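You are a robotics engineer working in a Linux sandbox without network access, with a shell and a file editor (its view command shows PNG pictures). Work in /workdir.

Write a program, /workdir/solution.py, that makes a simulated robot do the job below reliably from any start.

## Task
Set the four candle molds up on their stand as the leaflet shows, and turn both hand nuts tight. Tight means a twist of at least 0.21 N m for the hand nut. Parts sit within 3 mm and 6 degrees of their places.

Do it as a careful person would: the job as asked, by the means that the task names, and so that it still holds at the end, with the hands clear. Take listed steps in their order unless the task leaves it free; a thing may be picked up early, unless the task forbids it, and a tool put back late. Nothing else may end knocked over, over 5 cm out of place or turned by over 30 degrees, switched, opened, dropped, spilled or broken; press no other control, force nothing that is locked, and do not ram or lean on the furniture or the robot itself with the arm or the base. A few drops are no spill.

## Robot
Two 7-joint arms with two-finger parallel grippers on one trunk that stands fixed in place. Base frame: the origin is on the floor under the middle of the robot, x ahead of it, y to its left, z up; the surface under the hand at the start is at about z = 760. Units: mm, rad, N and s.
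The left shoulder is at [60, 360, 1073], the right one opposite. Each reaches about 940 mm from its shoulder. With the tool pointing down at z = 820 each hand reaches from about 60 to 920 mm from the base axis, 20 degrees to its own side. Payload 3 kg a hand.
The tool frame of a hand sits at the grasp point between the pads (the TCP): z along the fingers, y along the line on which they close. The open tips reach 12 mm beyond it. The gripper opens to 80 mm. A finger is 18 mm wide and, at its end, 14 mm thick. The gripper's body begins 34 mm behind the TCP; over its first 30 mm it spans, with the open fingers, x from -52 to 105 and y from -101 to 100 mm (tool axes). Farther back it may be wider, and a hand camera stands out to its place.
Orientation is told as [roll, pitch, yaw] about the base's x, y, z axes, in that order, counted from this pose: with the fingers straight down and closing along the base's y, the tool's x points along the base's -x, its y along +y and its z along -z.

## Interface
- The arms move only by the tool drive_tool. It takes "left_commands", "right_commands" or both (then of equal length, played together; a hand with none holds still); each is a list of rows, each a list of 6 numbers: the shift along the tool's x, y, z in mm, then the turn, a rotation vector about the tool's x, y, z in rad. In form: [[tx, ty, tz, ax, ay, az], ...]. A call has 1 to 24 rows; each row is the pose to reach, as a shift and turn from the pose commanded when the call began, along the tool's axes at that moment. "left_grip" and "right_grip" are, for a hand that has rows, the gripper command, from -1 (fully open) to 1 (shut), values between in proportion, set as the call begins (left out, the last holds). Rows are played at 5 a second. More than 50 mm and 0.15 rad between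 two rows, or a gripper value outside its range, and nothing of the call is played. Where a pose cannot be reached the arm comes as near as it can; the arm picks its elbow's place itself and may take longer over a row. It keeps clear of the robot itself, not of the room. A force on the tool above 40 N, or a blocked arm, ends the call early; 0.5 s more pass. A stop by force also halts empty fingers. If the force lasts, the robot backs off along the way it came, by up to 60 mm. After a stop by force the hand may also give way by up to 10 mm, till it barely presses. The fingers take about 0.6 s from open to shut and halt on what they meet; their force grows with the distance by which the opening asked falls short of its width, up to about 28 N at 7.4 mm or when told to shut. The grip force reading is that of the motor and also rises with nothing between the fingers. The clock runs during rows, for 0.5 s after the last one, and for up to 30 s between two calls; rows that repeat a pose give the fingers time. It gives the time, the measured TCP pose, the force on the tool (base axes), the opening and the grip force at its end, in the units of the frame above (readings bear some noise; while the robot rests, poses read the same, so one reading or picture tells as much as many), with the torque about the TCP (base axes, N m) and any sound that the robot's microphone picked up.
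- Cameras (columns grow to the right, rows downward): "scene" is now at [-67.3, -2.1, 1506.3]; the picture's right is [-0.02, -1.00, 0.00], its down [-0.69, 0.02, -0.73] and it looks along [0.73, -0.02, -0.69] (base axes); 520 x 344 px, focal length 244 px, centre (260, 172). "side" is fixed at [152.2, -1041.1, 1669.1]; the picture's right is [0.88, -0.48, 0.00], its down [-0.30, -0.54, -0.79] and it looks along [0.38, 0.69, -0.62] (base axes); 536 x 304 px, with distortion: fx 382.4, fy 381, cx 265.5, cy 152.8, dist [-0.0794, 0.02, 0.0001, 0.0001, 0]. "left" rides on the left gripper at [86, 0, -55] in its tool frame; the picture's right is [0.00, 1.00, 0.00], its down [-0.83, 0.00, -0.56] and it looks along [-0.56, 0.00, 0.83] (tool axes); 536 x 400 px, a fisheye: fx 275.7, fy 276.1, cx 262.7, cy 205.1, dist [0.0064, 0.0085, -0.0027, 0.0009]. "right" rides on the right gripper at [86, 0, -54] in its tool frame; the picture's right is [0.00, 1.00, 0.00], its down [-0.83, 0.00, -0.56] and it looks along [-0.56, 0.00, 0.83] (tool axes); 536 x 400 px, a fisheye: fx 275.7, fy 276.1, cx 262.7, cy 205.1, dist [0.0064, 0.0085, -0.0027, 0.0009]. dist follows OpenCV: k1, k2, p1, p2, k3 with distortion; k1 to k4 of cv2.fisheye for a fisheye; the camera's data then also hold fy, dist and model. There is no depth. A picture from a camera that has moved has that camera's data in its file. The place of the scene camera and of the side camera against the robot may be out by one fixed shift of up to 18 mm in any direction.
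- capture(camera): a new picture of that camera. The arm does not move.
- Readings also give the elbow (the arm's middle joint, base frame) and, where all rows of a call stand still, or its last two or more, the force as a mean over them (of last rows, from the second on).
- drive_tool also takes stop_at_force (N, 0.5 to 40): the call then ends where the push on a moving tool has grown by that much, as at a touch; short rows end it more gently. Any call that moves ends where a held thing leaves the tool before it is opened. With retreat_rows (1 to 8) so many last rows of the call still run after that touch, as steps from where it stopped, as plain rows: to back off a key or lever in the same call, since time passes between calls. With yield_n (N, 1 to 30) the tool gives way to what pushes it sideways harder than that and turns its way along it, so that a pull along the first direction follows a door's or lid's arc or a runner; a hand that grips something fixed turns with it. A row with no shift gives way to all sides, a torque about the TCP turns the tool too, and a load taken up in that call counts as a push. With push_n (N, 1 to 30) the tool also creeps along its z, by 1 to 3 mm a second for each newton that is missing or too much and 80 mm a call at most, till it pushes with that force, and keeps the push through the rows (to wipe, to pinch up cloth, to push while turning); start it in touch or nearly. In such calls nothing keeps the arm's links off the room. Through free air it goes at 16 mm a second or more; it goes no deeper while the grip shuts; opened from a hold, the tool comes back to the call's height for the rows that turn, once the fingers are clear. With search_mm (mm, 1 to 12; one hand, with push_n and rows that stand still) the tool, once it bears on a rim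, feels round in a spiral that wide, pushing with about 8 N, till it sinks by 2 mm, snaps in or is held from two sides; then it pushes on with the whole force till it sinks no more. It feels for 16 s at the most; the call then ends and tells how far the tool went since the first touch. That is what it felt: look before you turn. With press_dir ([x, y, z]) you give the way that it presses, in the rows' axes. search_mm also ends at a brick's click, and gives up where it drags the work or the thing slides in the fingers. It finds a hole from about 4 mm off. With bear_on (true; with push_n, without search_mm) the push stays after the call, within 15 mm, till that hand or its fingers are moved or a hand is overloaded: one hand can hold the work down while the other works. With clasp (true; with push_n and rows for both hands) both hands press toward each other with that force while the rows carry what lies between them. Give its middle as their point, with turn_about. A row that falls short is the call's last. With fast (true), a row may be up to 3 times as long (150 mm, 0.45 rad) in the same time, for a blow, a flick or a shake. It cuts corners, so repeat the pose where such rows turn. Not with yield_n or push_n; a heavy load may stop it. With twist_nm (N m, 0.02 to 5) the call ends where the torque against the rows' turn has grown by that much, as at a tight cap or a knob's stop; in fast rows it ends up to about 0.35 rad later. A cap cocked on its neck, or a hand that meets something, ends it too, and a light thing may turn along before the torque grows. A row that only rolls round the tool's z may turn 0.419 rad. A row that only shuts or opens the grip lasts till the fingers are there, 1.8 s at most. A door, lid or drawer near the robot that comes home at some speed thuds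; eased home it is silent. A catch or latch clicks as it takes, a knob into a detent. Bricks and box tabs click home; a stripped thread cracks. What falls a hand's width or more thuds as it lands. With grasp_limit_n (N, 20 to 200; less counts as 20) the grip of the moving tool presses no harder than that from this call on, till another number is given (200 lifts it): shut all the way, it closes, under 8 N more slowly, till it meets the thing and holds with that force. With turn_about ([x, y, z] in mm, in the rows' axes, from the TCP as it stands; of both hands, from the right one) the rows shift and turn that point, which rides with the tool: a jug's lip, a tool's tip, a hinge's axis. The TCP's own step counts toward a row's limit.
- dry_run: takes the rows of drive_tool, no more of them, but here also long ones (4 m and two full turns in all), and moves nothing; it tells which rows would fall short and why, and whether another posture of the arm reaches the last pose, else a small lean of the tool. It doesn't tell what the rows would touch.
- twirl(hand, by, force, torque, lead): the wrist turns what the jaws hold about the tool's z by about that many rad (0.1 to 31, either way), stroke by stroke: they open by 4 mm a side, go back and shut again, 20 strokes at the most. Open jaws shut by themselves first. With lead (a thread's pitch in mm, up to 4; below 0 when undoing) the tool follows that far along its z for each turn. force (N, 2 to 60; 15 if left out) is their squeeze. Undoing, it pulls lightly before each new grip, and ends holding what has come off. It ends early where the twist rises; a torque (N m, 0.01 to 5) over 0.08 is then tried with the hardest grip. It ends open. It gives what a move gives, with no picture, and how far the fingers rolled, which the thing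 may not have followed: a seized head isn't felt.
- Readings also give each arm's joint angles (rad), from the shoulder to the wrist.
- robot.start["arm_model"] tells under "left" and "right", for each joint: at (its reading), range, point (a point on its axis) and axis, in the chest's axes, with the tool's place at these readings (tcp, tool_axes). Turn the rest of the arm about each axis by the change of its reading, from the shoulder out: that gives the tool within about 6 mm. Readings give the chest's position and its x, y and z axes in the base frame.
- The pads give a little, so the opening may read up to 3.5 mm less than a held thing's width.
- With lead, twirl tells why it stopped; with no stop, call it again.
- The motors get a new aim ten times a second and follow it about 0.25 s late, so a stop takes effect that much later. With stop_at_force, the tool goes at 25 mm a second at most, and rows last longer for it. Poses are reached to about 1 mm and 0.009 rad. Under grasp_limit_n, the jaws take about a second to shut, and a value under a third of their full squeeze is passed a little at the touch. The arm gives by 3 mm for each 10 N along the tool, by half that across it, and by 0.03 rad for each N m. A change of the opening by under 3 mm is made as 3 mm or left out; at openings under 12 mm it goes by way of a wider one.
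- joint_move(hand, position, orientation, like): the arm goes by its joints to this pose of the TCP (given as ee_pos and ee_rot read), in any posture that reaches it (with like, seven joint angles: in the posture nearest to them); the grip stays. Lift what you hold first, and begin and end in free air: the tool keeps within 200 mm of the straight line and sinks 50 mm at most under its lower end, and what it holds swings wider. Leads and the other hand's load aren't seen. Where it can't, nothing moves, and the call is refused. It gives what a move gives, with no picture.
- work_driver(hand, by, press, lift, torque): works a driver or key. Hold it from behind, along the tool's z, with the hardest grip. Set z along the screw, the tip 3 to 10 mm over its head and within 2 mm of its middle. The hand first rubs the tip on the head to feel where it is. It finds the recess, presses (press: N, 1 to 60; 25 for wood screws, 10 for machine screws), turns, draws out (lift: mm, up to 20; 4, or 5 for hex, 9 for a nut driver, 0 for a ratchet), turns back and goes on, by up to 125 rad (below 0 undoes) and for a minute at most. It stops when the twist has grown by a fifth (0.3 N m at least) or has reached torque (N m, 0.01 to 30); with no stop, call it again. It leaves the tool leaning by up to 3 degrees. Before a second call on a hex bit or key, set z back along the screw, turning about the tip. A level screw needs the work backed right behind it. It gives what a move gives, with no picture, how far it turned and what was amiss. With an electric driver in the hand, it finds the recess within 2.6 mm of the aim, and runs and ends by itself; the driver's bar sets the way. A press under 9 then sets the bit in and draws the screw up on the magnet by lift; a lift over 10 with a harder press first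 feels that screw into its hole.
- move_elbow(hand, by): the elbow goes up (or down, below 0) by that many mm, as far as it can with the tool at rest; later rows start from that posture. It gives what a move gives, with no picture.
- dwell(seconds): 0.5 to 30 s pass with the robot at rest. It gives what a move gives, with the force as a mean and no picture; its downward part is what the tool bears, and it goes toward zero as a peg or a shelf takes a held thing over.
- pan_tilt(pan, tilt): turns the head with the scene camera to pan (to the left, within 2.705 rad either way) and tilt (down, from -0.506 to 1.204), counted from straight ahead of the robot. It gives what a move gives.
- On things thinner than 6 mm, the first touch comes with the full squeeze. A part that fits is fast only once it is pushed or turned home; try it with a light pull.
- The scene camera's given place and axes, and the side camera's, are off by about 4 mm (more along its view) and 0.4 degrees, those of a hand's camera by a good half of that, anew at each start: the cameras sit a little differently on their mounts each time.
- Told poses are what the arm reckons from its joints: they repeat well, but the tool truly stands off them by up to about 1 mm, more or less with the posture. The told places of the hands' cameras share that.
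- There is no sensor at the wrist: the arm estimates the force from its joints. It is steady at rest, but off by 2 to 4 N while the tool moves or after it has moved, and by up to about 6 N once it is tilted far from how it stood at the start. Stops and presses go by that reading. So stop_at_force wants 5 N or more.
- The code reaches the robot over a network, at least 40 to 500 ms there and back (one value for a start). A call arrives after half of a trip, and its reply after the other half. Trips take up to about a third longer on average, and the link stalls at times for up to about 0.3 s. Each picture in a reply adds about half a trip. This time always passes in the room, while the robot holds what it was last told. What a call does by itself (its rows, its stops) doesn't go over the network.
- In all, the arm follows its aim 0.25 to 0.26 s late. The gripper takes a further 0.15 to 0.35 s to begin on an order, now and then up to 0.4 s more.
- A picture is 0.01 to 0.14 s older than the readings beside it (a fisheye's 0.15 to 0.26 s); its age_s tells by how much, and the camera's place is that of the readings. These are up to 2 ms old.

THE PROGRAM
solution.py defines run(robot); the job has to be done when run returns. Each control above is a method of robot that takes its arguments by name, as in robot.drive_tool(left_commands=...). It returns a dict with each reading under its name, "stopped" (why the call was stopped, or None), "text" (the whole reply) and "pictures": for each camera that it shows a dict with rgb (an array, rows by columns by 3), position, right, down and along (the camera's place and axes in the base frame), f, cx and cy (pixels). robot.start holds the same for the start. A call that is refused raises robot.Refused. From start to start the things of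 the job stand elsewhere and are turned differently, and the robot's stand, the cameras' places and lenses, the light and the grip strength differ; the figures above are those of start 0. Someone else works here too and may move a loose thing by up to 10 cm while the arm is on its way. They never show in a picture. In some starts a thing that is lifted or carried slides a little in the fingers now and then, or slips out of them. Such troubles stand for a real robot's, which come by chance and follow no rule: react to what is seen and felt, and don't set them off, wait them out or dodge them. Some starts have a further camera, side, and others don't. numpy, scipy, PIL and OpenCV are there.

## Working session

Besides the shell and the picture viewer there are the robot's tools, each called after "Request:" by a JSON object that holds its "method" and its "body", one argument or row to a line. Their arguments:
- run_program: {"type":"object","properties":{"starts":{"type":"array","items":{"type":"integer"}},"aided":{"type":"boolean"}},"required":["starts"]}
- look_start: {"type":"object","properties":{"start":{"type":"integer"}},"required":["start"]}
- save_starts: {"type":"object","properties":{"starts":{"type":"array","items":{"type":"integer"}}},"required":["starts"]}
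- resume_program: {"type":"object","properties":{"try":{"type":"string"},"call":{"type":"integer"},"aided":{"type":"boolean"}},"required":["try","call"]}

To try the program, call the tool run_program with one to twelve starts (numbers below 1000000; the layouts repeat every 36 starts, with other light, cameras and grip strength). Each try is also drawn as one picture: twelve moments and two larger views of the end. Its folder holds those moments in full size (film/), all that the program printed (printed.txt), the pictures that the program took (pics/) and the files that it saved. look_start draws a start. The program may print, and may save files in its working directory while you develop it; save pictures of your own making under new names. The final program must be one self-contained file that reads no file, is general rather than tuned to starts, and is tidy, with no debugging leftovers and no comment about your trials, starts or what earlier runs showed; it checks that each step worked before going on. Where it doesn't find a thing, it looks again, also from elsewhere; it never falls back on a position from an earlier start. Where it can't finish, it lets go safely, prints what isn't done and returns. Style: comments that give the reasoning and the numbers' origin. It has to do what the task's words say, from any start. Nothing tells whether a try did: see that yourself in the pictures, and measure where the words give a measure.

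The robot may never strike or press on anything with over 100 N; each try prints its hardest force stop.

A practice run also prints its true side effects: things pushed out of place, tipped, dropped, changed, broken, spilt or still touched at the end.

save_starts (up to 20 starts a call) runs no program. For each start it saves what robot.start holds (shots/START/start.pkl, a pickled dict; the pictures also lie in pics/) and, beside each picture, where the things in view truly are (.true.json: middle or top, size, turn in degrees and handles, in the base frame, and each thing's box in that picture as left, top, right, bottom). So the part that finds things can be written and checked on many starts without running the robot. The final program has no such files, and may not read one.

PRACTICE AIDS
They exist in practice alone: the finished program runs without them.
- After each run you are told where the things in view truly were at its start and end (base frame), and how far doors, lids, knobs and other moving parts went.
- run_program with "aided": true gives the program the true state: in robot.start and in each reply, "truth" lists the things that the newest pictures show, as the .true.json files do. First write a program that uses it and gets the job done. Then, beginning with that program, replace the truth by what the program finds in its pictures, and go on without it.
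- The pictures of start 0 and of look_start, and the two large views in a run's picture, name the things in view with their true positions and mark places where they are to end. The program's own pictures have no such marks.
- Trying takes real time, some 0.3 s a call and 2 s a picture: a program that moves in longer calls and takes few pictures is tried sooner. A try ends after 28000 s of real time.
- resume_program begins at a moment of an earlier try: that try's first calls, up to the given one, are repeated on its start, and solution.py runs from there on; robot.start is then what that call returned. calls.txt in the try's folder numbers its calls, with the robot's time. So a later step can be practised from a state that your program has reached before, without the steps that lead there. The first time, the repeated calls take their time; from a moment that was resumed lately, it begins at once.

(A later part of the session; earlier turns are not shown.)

View /workdir/v/m.png

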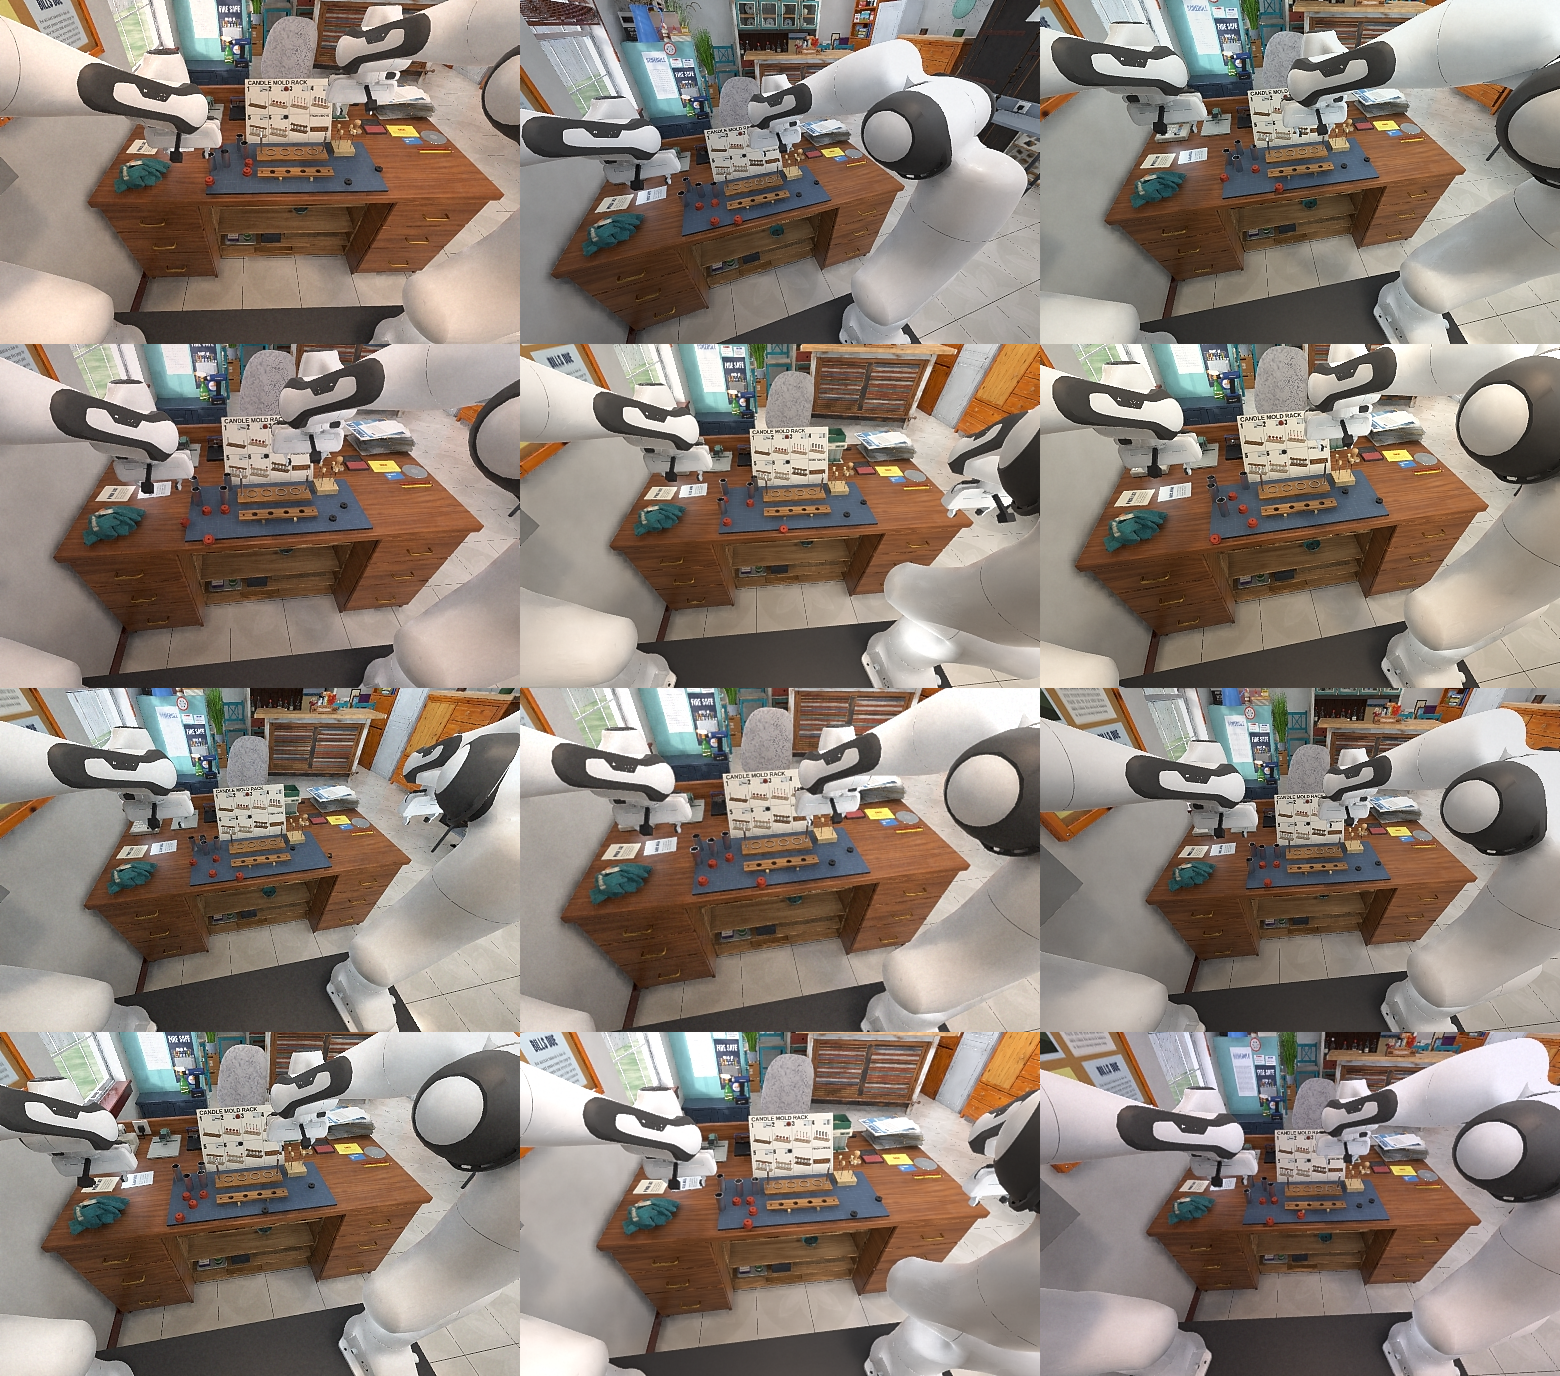

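```bash
cd /workdir; cat > lay.py <<'E'
import json,glob,pickle,sys
def truth(s):
    T={}
    for f in glob.glob(f'shots/{s}/pics/*.true.json'):
        for t in json.load(open(f))['things']:
            if 'centre' in t: T[(t['name'],tuple(t['centre']))]=t
            else: T[(t['name'],str(t.get('top')))]=t
    return list(T.values())
if __name__=='__main__':
  other=set()
  for s in range(36):
    T=truth(s)
    st=pickle.load(open(f'shots/{s}/start.pkl','rb'))
    out=f"{s} L{[int(v) for v in st['left_ee_pos']]} R{[int(v) for v in st['right_ee_pos']]}"
    for n in ['blue project board','clamp bar','hand nut','mold plug','mold tube','wick pin']:
        L=[t for t in T if t['name']==n and 'size' in t]
        if n=='wick pin': L=sorted(L,key=lambda t:t['centre'])[:1]
        out+=' '+n.split()[-1]+':'+''.join(str((*map(int,t['centre']),int(t['yaw'])) if n in('clamp bar','blue project board') else tuple(map(int,t['centre'][:2]))).replace(' ','') for t in L)
    print(out)
    for t in T:
        if 'size' not in t or t['name'] not in ['blue project board','clamp bar','hand nut','mold plug','mold tube','wick pin']: 
            t.pop('box',None); other.add(str(t))
  for o in list(other)[:12]: print(o)
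E
python3 lay.py
```

```text
0 L[486, 201, 1039] R[624, -314, 1099] board:(740,-160,780,-90) bar:(670,-160,789,-90) nut:(615,-369)(689,-523) plug:(741,36)(878,184)(683,43)(632,195) tube:(853,77)(738,135)(795,55)(719,194) pin:(811,-428)
1 L[563, 212, 1076] R[603, -231, 1095] board:(740,-160,780,-90) bar:(670,-160,789,-90) nut:(649,-369)(712,-503) plug:(720,55)(720,130)(578,-40)(601,63) tube:(872,183)(788,45)(806,119)(763,197) pin:(811,-428)
2 L[578, 258, 1117] R[517, -169, 1100] board:(740,-160,780,-90) bar:(670,-160,789,-90) nut:(665,-376)(692,-508) plug:(720,55)(869,194)(687,200)(581,-43) tube:(740,133)(865,130)(814,54)(801,182) pin:(811,-428)
3 L[559, 217, 1034] R[590, -209, 1080] board:(740,-160,780,-90) bar:(670,-160,789,-90) nut:(630,-375)(700,-445) plug:(720,55)(720,130)(666,214)(564,114) tube:(871,39)(859,184)(777,55)(779,167) pin:(811,-428)
4 L[573, 259, 1066] R[369, -643, 1022] board: bar:(670,-160,789,-90) nut:(631,-391)(712,-502) plug:(750,66)(785,197)(565,-83)(628,170) tube:(817,61)(859,199)(707,194)(877,40) pin:(811,-428)
5 L[590, 240, 1071] R[600, -264, 1098] board:(740,-160,780,-90) bar:(670,-160,789,-90) nut:(740,-385)(650,-509) plug:(708,72)(800,115)(620,38)(566,179) tube:(865,55)(862,194)(702,147)(803,190) pin:(811,-428)
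6 L[546, 196, 1124] R[456, -727, 1096] board: bar:(670,-160,789,-90) nut:(740,-357)(651,-542) plug:(724,196)(728,76)(580,-35)(621,95) tube:(848,199)(851,139)(827,63)(795,130) pin:(811,-428)
7 L[587, 230, 1064] R[572, -284, 1053] board:(740,-160,780,-90) bar:(670,-160,789,-90) nut:(643,-376)(712,-485) plug:(748,58)(720,130)(625,164)(582,-63) tube:(834,65)(797,126)(837,192)(748,191) pin:(811,-428)
8 L[525, 189, 1114] R[626, -234, 1071] board:(740,-160,780,-90) bar:(670,-160,789,-90) nut:(651,-375)(682,-495) plug:(720,55)(720,130)(592,98)(889,193) tube:(799,49)(821,185)(691,185)(795,130) pin:(811,-428)
9 L[544, 350, 1042] R[599, -253, 1065] board: bar:(670,-110,789,-90) nut:(581,-150)(700,-395) plug:(720,105)(720,180)(665,151)(597,201) tube:(865,105)(863,223)(795,105)(780,168) pin:(811,-378)
10 L[549, 203, 1030] R[346, -666, 1052] board: bar:(670,-210,789,-90) nut:(588,-416)(669,-561) plug:(718,19)(720,80)(581,32)(650,9) tube:(693,144)(779,64)(784,-10)(826,149) pin:(811,-478)
11 L[487, 217, 1091] R[619, -189, 1081] board:(740,-110,780,-90) bar:(670,-110,789,-90) nut:(665,-342)(698,-417) plug:(720,105)(720,169)(576,120)(607,-32) tube:(869,250)(777,122)(728,243)(832,163) pin:(811,-378)
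12 L[603, 202, 1106] R[538, -804, 1123] board: bar:(670,-160,789,-90) nut:(604,-246)(556,-146) plug:(720,55)(795,117)(597,-36)(628,186) tube:(861,71)(824,200)(860,135)(760,193) pin:(811,-428)
13 L[582, 221, 1085] R[526, -290, 1122] board: bar:(670,-160,789,-90) nut:(626,-390)(699,-490) plug:(726,36)(751,199)(609,124)(603,-61) tube:(865,55)(814,119)(795,55)(727,126) pin:(811,-428)
14 L[554, 286, 1028] R[616, -245, 1023] board:(740,-160,780,-90) bar:(670,-160,789,-90) nut:(584,-193)(683,-514) plug:(728,126)(691,198)(577,45)(617,150) tube:(840,57)(774,199)(878,122)(880,193) pin:(811,-428)
15 L[592, 334, 1122] R[383, -628, 1058] board: bar:(670,-160,789,-90) nut:(597,-317)(697,-486) plug:(720,55)(829,201)(638,124)(578,179) tube:(853,45)(865,130)(730,146)(796,103) pin:(811,-428)
16 L[512, 281, 1019] R[494, -213, 1115] board: bar:(670,-160,789,-90) nut:(734,-410)(658,-511) plug:(862,197)(709,172)(593,-66)(616,110) tube:(865,55)(862,110)(795,82)(736,88) pin:(811,-428)
17 L[511, 361, 1044] R[570, -109, 1118] board: bar:(670,-60,789,-90) nut:(610,-110)(685,-435) plug:(774,164)(704,223)(847,316)(661,160) tube:(865,155)(869,217)(775,297)(694,290) pin:(811,-328)
18 L[580, 336, 1117] R[589, -287, 1088] board:(740,-160,780,-90) bar:(670,-160,789,-90) nut:(627,-355)(663,-515) plug:(860,99)(720,130)(564,72)(567,182) tube:(825,195)(741,194)(819,38)(795,130) pin:(811,-428)
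19 L[562, 364, 1052] R[388, -621, 1021] board: bar:(670,-160,789,-90) nut:(738,-358)(657,-540) plug:(741,202)(725,111)(657,125)(636,215) tube:(865,55)(851,199)(795,55)(795,130) pin:(811,-428)
20 L[491, 186, 1116] R[373, -639, 1041] board: bar:(670,-160,789,-90) nut:(597,-421)(672,-512) plug:(876,148)(740,171)(566,-77)(676,175) tube:(865,55)(809,189)(743,54)(795,130) pin:(811,-428)
21 L[518, 182, 1073] R[376, -635, 1099] board: bar:(670,-160,789,-90) nut:(672,-387)(642,-498) plug:(698,67)(720,130)(609,60)(732,214) tube:(865,55)(870,175)(769,39)(804,174) pin:(811,-428)
22 L[585, 243, 1105] R[598, -260, 1114] board:(740,-160,780,-90) bar:(670,-160,789,-90) nut:(583,-329)(643,-517) plug:(753,41)(719,113)(595,67)(601,-111) tube:(747,192)(818,136)(846,201)(860,66) pin:(811,-428)
23 L[598, 286, 1018] R[382, -629, 1086] board: bar:(670,-160,789,-90) nut:(614,-421)(659,-517) plug:(830,202)(720,130)(601,195)(565,28) tube:(865,55)(865,130)(805,136)(695,198) pin:(811,-428)
24 L[607, 260, 1060] R[526, -264, 1108] board: bar:(670,-160,789,-90) nut:(633,-425)(626,-507) plug:(720,55)(717,200)(576,-1)(646,43) tube:(867,126)(785,195)(793,43)(878,48) pin:(811,-428)
25 L[551, 428, 1017] R[519, -106, 1047] board: bar:(670,-60,789,-90) nut:(733,-255)(703,-383) plug:(720,155)(720,230)(650,193)(565,230) tube:(877,218)(783,194)(707,303)(800,266) pin:(811,-328)
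26 L[532, 192, 1048] R[572, -240, 1082] board:(740,-160,780,-90) bar:(670,-160,789,-90) nut:(624,-369)(712,-469) plug:(714,121)(872,120)(610,182)(590,-45) tube:(714,187)(870,181)(880,40)(799,194) pin:(811,-428)
27 L[460, 255, 1107] R[589, -192, 1120] board:(740,-160,780,-90) bar:(670,-160,789,-90) nut:(646,-360)(667,-514) plug:(725,73)(877,204)(576,54)(626,176) tube:(814,111)(852,46)(795,55)(772,186) pin:(811,-428)
28 L[509, 158, 1118] R[581, -285, 1090] board:(740,-160,780,-90) bar:(670,-160,789,-90) nut:(731,-358)(684,-535) plug:(730,204)(720,130)(586,-95)(592,36) tube:(741,72)(857,120)(862,193)(833,56) pin:(811,-428)
29 L[613, 276, 1056] R[385, -624, 1069] board: bar:(670,-160,789,-90) nut:(708,-399)(666,-502) plug:(743,213)(720,130)(578,85)(642,189) tube:(865,55)(839,185)(782,41)(795,130) pin:(811,-428)
30 L[580, 306, 1078] R[559, -217, 1067] board:(740,-160,780,-90) bar:(670,-160,789,-90) nut:(667,-386)(706,-511) plug:(740,91)(734,156)(599,203)(663,165) tube:(850,72)(865,130)(812,130)(832,182) pin:(811,-428)
31 L[597, 211, 1031] R[561, -209, 1091] board:(740,-160,780,-90) bar:(670,-160,789,-90) nut:(605,-427)(694,-488) plug:(743,35)(710,93)(565,-35)(588,201) tube:(761,191)(776,120)(866,107)(837,184) pin:(811,-428)
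32 L[478, 189, 1085] R[378, -633, 1032] board: bar:(670,-110,789,-90) nut:(600,-325)(705,-486) plug:(720,105)(703,168)(581,150)(601,-39) tube:(824,99)(865,180)(878,245)(786,225) pin:(811,-378)
33 L[608, 228, 1109] R[460, -724, 1102] board: bar:(670,-160,789,-90) nut:(639,-406)(700,-445) plug:(875,54)(737,192)(650,140)(593,-16) tube:(880,203)(865,130)(782,63)(795,130) pin:(811,-428)
34 L[499, 234, 1046] R[594, -125, 1017] board:(740,-110,780,-90) bar:(670,-110,789,-90) nut:(764,-326)(688,-484) plug:(715,193)(865,163)(597,112)(619,249) tube:(750,248)(789,112)(824,243)(795,180) pin:(811,-378)
35 L[540, 144, 1072] R[343, -669, 1080] board: bar:(670,-210,789,-90) nut:(637,-449)(661,-552) plug:(738,6)(780,76)(578,-57)(567,73) tube:(745,195)(874,28)(869,86)(811,137) pin:(811,-478)
{'name': 'teal t-shirt', 'centre': [691.0, 439.0, 791.0], 'corners': [[784.0, 488.0, 761.0], [593.0, 515.0, 778.0], [602.0, 418.0, 834.0], [762.0, 335.0, 762.0]], 'top_z': 861.0, 'own_corners': [[659.0, 428.0, 769.0], [685.0, 421.0, 761.0], [749.0, 353.0, 761.0], [664.0, 539.0, 762.0]], 'lies_open': 0.21, 'neck': [735.0, 456.0, 762.0]}
{'name': 'teal t-shirt', 'centre': [691.0, 589.0, 791.0], 'corners': [[784.0, 638.0, 761.0], [593.0, 665.0, 778.0], [603.0, 568.0, 834.0], [762.0, 485.0, 762.0]], 'top_z': 861.0, 'own_corners': [[659.0, 578.0, 769.0], [685.0, 571.0, 761.0], [749.0, 503.0, 761.0], [664.0, 689.0, 762.0]], 'lies_open': 0.21, 'neck': [735.0, 606.0, 762.0]}
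{'name': 'teal t-shirt', 'centre': [691.0, 489.0, 791.0], 'corners': [[784.0, 538.0, 761.0], [593.0, 565.0, 778.0], [603.0, 468.0, 834.0], [762.0, 385.0, 762.0]], 'top_z': 861.0, 'own_corners': [[659.0, 478.0, 769.0], [685.0, 471.0, 761.0], [749.0, 403.0, 761.0], [664.0, 589.0, 762.0]], 'lies_open': 0.21, 'neck': [735.0, 506.0, 762.0]}
{'name': 'teal t-shirt', 'centre': [691.0, 539.0, 791.0], 'corners': [[784.0, 588.0, 761.0], [593.0, 615.0, 778.0], [603.0, 518.0, 834.0], [762.0, 435.0, 762.0]], 'top_z': 861.0, 'own_corners': [[659.0, 528.0, 769.0], [685.0, 521.0, 761.0], [749.0, 453.0, 761.0], [664.0, 639.0, 762.0]], 'lies_open': 0.21, 'neck': [735.0, 556.0, 762.0]}
{'name': 'teal t-shirt', 'centre': [691.0, 489.0, 791.0], 'corners': [[784.0, 538.0, 761.0], [593.0, 566.0, 778.0], [602.0, 468.0, 834.0], [762.0, 385.0, 762.0]], 'top_z': 861.0, 'own_corners': [[659.0, 478.0, 769.0], [685.0, 472.0, 761.0], [749.0, 403.0, 761.0], [664.0, 589.0, 762.0]], 'lies_open': 0.21, 'neck': [734.0, 506.0, 762.0]}
```

```bash
cd /workdir; cat > lib0.py <<'E'
import numpy as np, cv2, pickle, time
from scipy.spatial.transform import Rotation as Rot
R0=np.diag([-1.,1.,-1.])
def rpy2R(r): return Rot.from_euler('xyz',r).as_matrix()@R0
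def R2rpy(R): return Rot.from_matrix(R@R0).as_euler('xyz')
def ori(yaw=0,tilt=0,spin=0):
    # degrees; fingers lean forward (along heading yaw) by tilt
    return Rot.from_euler('ZY',[yaw,-tilt],degrees=True).as_matrix()@Rot.from_euler('z',spin,degrees=True).as_matrix()@R0
class Bot:
    def __init__(s,robot):
        s.r=robot; s.last=robot.start; s.n=0; s.shots=[]
    def pose(s,h): return np.array(s.last[h+'_ee_pos']),rpy2R(s.last[h+'_ee_rot'])
    def rows(s,h,p,R,step=45,ang=0.14):
        p0,Rc=s.pose(h)
        d=Rc.T@(np.array(p,float)-p0); a=Rot.from_matrix(Rc.T@R).as_rotvec()
        n=int(max(1,np.ceil(np.linalg.norm(d)/step),np.ceil(np.linalg.norm(a)/ang)))
        return [list(map(float,np.r_[d,a]*(i+1)/n)) for i in range(n)]
    def go(s,h,p,R=None,grip=None,step=45,**kw):
        if R is None: R=s.pose(h)[1]
        while True:
            rows=s.rows(h,p,R,step)
            a={h+'_commands':rows[:24]}
            if grip is not None: a[h+'_grip']=grip
            s.last=s.r.drive_tool(**a,**kw)
            if len(rows)<=24 or s.last['stopped']: break
        q,Q=s.pose(h)
        print('go',h,np.round(p,1),'err',np.round(q-p,1),'rot',np.round(Rot.from_matrix(Q@R.T).as_rotvec(),3),'F',s.last[h+'_contact_force'],'gap',s.last[h+'_finger_gap'],'stop',s.last['stopped'],'t',s.last['time'])
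        return s.last
    def shot(s,h,tag=''):
        r=s.r.capture(camera=h)
        pic=dict(r['pictures'][h]); pic['tcp']=s.pose(h) if h in('left','right') else None; pic['tag']=tag; pic['hand']=h
        s.shots.append(pic); pickle.dump(s.shots,open('shots.pkl','wb'))
        return r
E
cat lib0.py > solution.py; cat >> solution.py <<'E'
def run(robot):
    b=Bot(robot)
    t=time.time()
    r=b.go('right',[700,-190,1060],ori(0,0))
    print(r['text']); print(r.keys(), list(r['pictures']))
    r=b.shot('right'); print(r['text']); print(r.keys())
    b.go('right',[780,-110,1000],ori(0,45)); b.shot('right','leaf')
    b.go('right',[780,-250,1000],ori(0,45)); b.shot('right','leaf')
    b.go('right',[740,-110,930],ori(0,45)); b.shot('right','leaf')
    b.go('right',[740,-250,930],ori(0,45)); b.shot('right','leaf')
    b.go('right',[740,-250,970],ori(0,0))
    b.go('right',[790,-250,950],ori(0,0)); b.shot('right','stand')
    b.go('right',[790,-160,950],ori(0,0)); b.shot('right','stand')
    b.go('right',[780,-70,950],ori(0,0)); b.shot('right','stand')
    b.go('right',[670,-70,880],ori(0,0)); b.shot('right','bar')
    b.go('right',[670,-250,880],ori(0,0)); b.shot('right','bar')
    b.go('right',[615,-369,830],ori(0,0)); b.shot('right','nut')
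    b.go('right',[700,-400,950],ori(0,0)); b.shot('right','pins')
    b.go('right',[810,-400,950],ori(0,0)); b.shot('right','pins')
    b.go('right',[600,-400,1000],ori(0,0))
    b.go('left',[700,120,1000],ori(0,0)); b.shot('left','parts')
    b.go('left',[720,170,900],ori(0,0)); b.shot('left','parts')
    b.go('left',[632,195,900],ori(0,0))
    b.go('left',[632,195,830],ori(0,0)); b.shot('left','plug')
    b.go('left',[600,195,830],ori(0,45)); b.shot('left','plug')
    print(robot.dry_run(left_commands=b.rows('left',[800,-200,900],ori(0,0),step=100))['text'])
    print(time.time()-t)
E
```

```text
(no output)
```

Request:
{"method": "run_program", "body": {
  "starts": [0]
}}

```text
start 0: the program ran to its end; ended at 50 s after 38 calls; force stops 0; side effects: none; picture: runs/003_start0/film.png
truly, at the start (base frame, mm): mold plug middle [741.0, 36.0, 784.0], turned -178.0 degrees; wick pin middle [860.0, -373.0, 837.0], turned -90.0 degrees; mold tube middle [853.0, 77.0, 812.0], turned 93.0 degrees; mold plug middle [878.0, 184.0, 784.0], turned 102.0 degrees; wick pin middle [858.0, -428.0, 837.0], turned -90.0 degrees; mold tube middle [738.0, 135.0, 812.0], turned -97.0 degrees; mold plug middle [683.0, 43.0, 784.0], turned -7.0 degrees; wick pin middle [812.0, -373.0, 837.0], turned -90.0 degrees; mold tube middle [795.0, 55.0, 812.0], turned -90.0 degrees; mold plug middle [632.0, 195.0, 784.0], turned 77.0 degrees; wick pin middle [811.0, -428.0, 837.0], turned -90.0 degrees; mold tube middle [719.0, 194.0, 812.0], turned 86.0 degrees; clamp bar middle [670.0, -160.0, 789.0], turned -90.0 degrees; hand nut middle [615.0, -369.0, 780.0], turned -125.0 degrees; hand nut middle [689.0, -523.0, 780.0], turned 98.0 degrees; blue project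 board middle [740.0, -160.0, 780.0], turned -90.0 degrees
truly, at the end (base frame, mm): mold plug middle [741.0, 36.0, 784.0], turned -178.0 degrees; wick pin middle [860.0, -373.0, 837.0], turned -90.0 degrees; mold tube middle [853.0, 77.0, 812.0], turned 93.0 degrees; mold plug middle [878.0, 184.0, 784.0], turned 102.0 degrees; wick pin middle [858.0, -428.0, 837.0], turned -90.0 degrees; mold tube middle [738.0, 135.0, 812.0], turned -97.0 degrees; mold plug middle [683.0, 43.0, 784.0], turned -7.0 degrees; wick pin middle [812.0, -373.0, 837.0], turned -90.0 degrees; mold tube middle [795.0, 55.0, 812.0], turned -90.0 degrees; mold plug middle [632.0, 195.0, 784.0], turned 77.0 degrees; wick pin middle [811.0, -428.0, 837.0], turned -90.0 degrees; mold tube middle [719.0, 194.0, 812.0], turned 86.0 degrees; clamp bar middle [670.0, -160.0, 789.0], turned -90.0 degrees; hand nut middle [615.0, -369.0, 780.0], turned -125.0 degrees; hand nut middle [689.0, -523.0, 780.0], turned 98.0 degrees; teal t-shirt middle [691.0, 489.0, 791.0], its own corners (two of the hem, then the upper outer ends) [[659.0, 478.0, 769.0], [685.0, 471.0, 761.0], [749.0, 403.0, 761.0], [664.0, 589.0, 762.0]], the middle of its top edge [735.0, 506.0, 762.0], 21% lying open
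chest axes', 'head pan, tilt', 'pictures']) []
taken
dict_keys(['stopped', 'text', 'taken', 'pictures'])
go right [ 780 -110 1000] err [0.5 0.4 1.8] rot [ 0.003 -0.004  0.002] F [-1.8, 1.4, -0.9] gap 80.1 stop None t 4.4
go right [ 780 -250 1000] err [-0.8  0.  -0.1] rot [ 0.002 -0.004  0.004] F [-2.4, 0.3, -0.4] gap 80.1 stop None t 6.6
go right [ 740 -110  930] err [ 1.  -1.4 -0.9] rot [-0.002  0.008 -0.007] F [-1.4, 0.3, -0.7] gap 80.1 stop None t 9.6
go right [ 740 -250  930] err [0.2 0.5 0.2] rot [-0.004 -0.001  0.001] F [-3.1, 1.3, -1.6] gap 80.1 stop None t 11.8
go right [ 740 -250  970] err [-0.1  0.4  0.3] rot [ 0.005 -0.007  0.004] F [2.0, -0.5, -1.3] gap 80.1 stop None t 15.2
go right [ 790 -250  950] err [-0.7  0.5  0.2] rot [-0.002  0.003 -0.004] F [-0.9, -0.5, 0.3] gap 80.1 stop None t 16.5
go right [ 790 -160  950] err [ 0.  -1.4  0. ] rot [-0.     0.002  0.002] F [1.6, -1.2, -1.0] gap 80.1 stop None t 19.1
go right [780 -70 950] err [ 0.5  0.4 -0.9] rot [-0.001  0.002  0.004] F [0.7, 1.0, -0.4] gap 80.1 stop None t 21.2
go right [670 -70 880] err [ 0.2  1.  -0.1] rot [-0.002  0.002 -0.007] F [0.5, -1.1, -0.3] gap 80.1 stop None t 23.9
go right [ 670 -250  880] err [ 0.7  0.9 -0.2] rot [ 0.005 -0.004  0.   ] F [0.1, 0.0, -1.5] gap 80.1 stop None t 26.3
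go right [ 615 -369  830] err [-0.2 -0.5 -0.1] rot [ 0.004 -0.005  0.   ] F [0.4, 1.8, 0.6] gap 80.1 stop None t 28.5
go right [ 700 -400  950] err [0.9 1.3 0.4] rot [-0.005  0.009  0.002] F [-0.8, 0.4, 0.2] gap 80.1 stop None t 30.7
go right [ 810 -400  950] err [-0.1 -0.5 -0.5] rot [-0.005 -0.002  0.001] F [1.3, 0.3, 0.0] gap 80.1 stop None t 33.4
go right [ 600 -400 1000] err [ 0.7 -0.3  0.5] rot [ 0.002 -0.002  0.   ] F [2.3, 0.3, 0.0] gap 80.1 stop None t 36.6
go left [ 700  120 1000] err [0.  0.  1.1] rot [ 0.002  0.003 -0.002] F [-2.3, -0.9, -1.2] gap 80.1 stop None t 38.7
go left [720 170 900] err [ 0.2  0.1 -0.6] rot [ 0.     0.002 -0.002] F [-0.7, -0.2, 0.6] gap 80.1 stop None t 40.8
go left [632 195 900] err [ 0.  -0.4 -0.8] rot [-0.002 -0.007  0.005] F [1.0, -2.0, 0.9] gap 80.1 stop None t 42.8
go left [632 195 830] err [-0.5 -0.6  0. ] rot [0.    0.    0.003] F [-0.9, -0.2, -0.2] gap 80.1 stop None t 44.2
go left [600 195 830] err [0.1 0.3 0.5] rot [ 0.     0.005 -0.003] F [-0.9, -0.6, 1.4] gap 80.1 stop None t 48.8
left hand would fall short: row 5, 6 (row 5: the arm is stretched; short by 30.0 mm and 0.052 rad; no clear posture reaches the last pose from here)
45.38466668128967
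```

```bash
cd /workdir; ls runs/003_start0 runs/003_start0/pics | head -80; head -30 runs/003_start0/printed.txt; head -12 runs/003_start0/calls.txt | cut -c1-200; python3 -c "
import pickle
from PIL import Image
S=pickle.load(open('runs/003_start0/shots.pkl','rb'))
def mont(idx,name,sc=1.5):
    w,h=int(536*sc),int(400*sc)
    W=Image.new('RGB',(w*2,h*((len(idx)+1)//2)))
    for k,i in enumerate(idx):
        W.paste(Image.fromarray(S[i]['rgb']).rotate(180).resize((w,h),Image.LANCZOS),(k%2*w,k//2*h))
    W.save(name)
mont([1,2,3,4],'v/a.png')
mont([5,6,7,8],'v/b.png')
mont([10,12,14,15],'v/c.png')
"
```

```text
runs/003_start0:
calls.txt
film
film.png
pics
printed.txt
shots.pkl
solution.py

runs/003_start0/pics:
000_left.json
000_left.png
000_right.json
000_right.png
000_scene.json
000_scene.png
000_side.json
000_side.png
002_right.json
002_right.png
004_right.json
004_right.png
007_right.json
007_right.png
009_right.json
009_right.png
012_right.json
012_right.png
015_right.json
015_right.png
018_right.json
018_right.png
020_right.json
020_right.png
023_right.json
023_right.png
025_right.json
025_right.png
027_right.json
027_right.png
030_right.json
030_right.png
032_right.json
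032_right.png
036_left.json
036_left.png
038_left.json
038_left.png
042_left.json
042_left.png
045_left.json
045_left.png
go right [ 700 -190 1060] err [-0.6  0.2 -0.8] rot [-0.002  0.002  0.   ] F [1.1, -0.3, -0.7] gap 80.1 stop None t 1.7
time: 1.7
left_ee_pos: [486.7, 201.9, 1039.7]
left_ee_rot: [0.0, 0.0, 0.0]
left_contact_force: [-0.1, -0.4, 0.6]
left_torque: [0.05, 0.09, -0.09]
left_finger_gap: 80.1
left_gripper_force: 0.0
left_joint angles: [0.236, -0.241, 0.117, 2.421, 0.033, 0.96, 0.328]
left_elbow: [61.9, 350.1, 1399.1]
right_ee_pos: [699.4, -189.8, 1059.2]
right_ee_rot: [-0.002, 0.002, 0.0]
right_contact_force: [1.1, -0.3, -0.7]
right_torque: [0.15, 0.05, 0.1]
right_finger_gap: 80.1
right_gripper_force: 0.1
right_joint angles: [0.202, 0.358, 0.068, 1.613, -0.028, 1.173, 0.278]
right_elbow: [242.8, -316.8, 1340.0]
right joints allow a turn about the tool's z of: [1.92, -4.014]
chest position: [0.1, 0.1, 1073.1]
chest axes: [[1.0, 0.0002, -0.0002], [-0.0002, 1.0, -0.0001], [0.0002, 0.0001, 1.0]]
head pan, tilt: [-0.023, 0.756]
dict_keys(['stopped', 'text', 'time', 'left_ee_pos', 'left_ee_rot', 'left_contact_force', 'left_torque', 'left_finger_gap', 'left_gripper_force', 'left_joint angles', 'left_elbow', 'right_ee_pos', 'right_ee_rot', 'right_contact_force', 'right_torque', 'right_finger_gap', 'right_gripper_force', 'right_joint angles', 'right_elbow', "right joints allow a turn about the tool's z of", 'chest position', 'chest axes', 'head pan, tilt', 'pictures']) []
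taken
dict_keys(['stopped', 'text', 'taken', 'pictures'])
go right [ 780 -110 1000] err [0.5 0.4 1.8] rot [ 0.003 -0.004  0.002] F [-1.8, 1.4, -0.9] gap 80.1 stop None t 4.4
go right [ 780 -250 1000] err [-0.8  0.  -0.1] rot [ 0.002 -0.004  0.004] F [-2.4, 0.3, -0.4] gap 80.1 stop None t 6.6
go right [ 740 -110  930] err [ 1.  -1.4 -0.9] rot [-0.002  0.008 -0.007] F [-1.4, 0.3, -0.7] gap 80.1 stop None t 9.6
go right [ 740 -250  930] err [0.2 0.5 0.2] rot [-0.004 -0.001  0.001] F [-3.1, 1.3, -1.6] gap 80.1 stop None t 11.8
go right [ 740 -250  970] err [-0.1  0.4  0.3] rot [ 0.005 -0.007  0.004] F [2.0, -0.5, -1.3] gap 80.1 stop None t 15.2
1 1.7 s drive_tool
2 2.1 s capture
3 4.4 s drive_tool
4 4.8 s capture
5 6.6 s drive_tool
6 7.0 s capture
7 9.6 s drive_tool
8 10.0 s capture
9 11.8 s drive_tool
10 12.2 s capture
11 15.2 s drive_tool
12 16.5 s drive_tool
```

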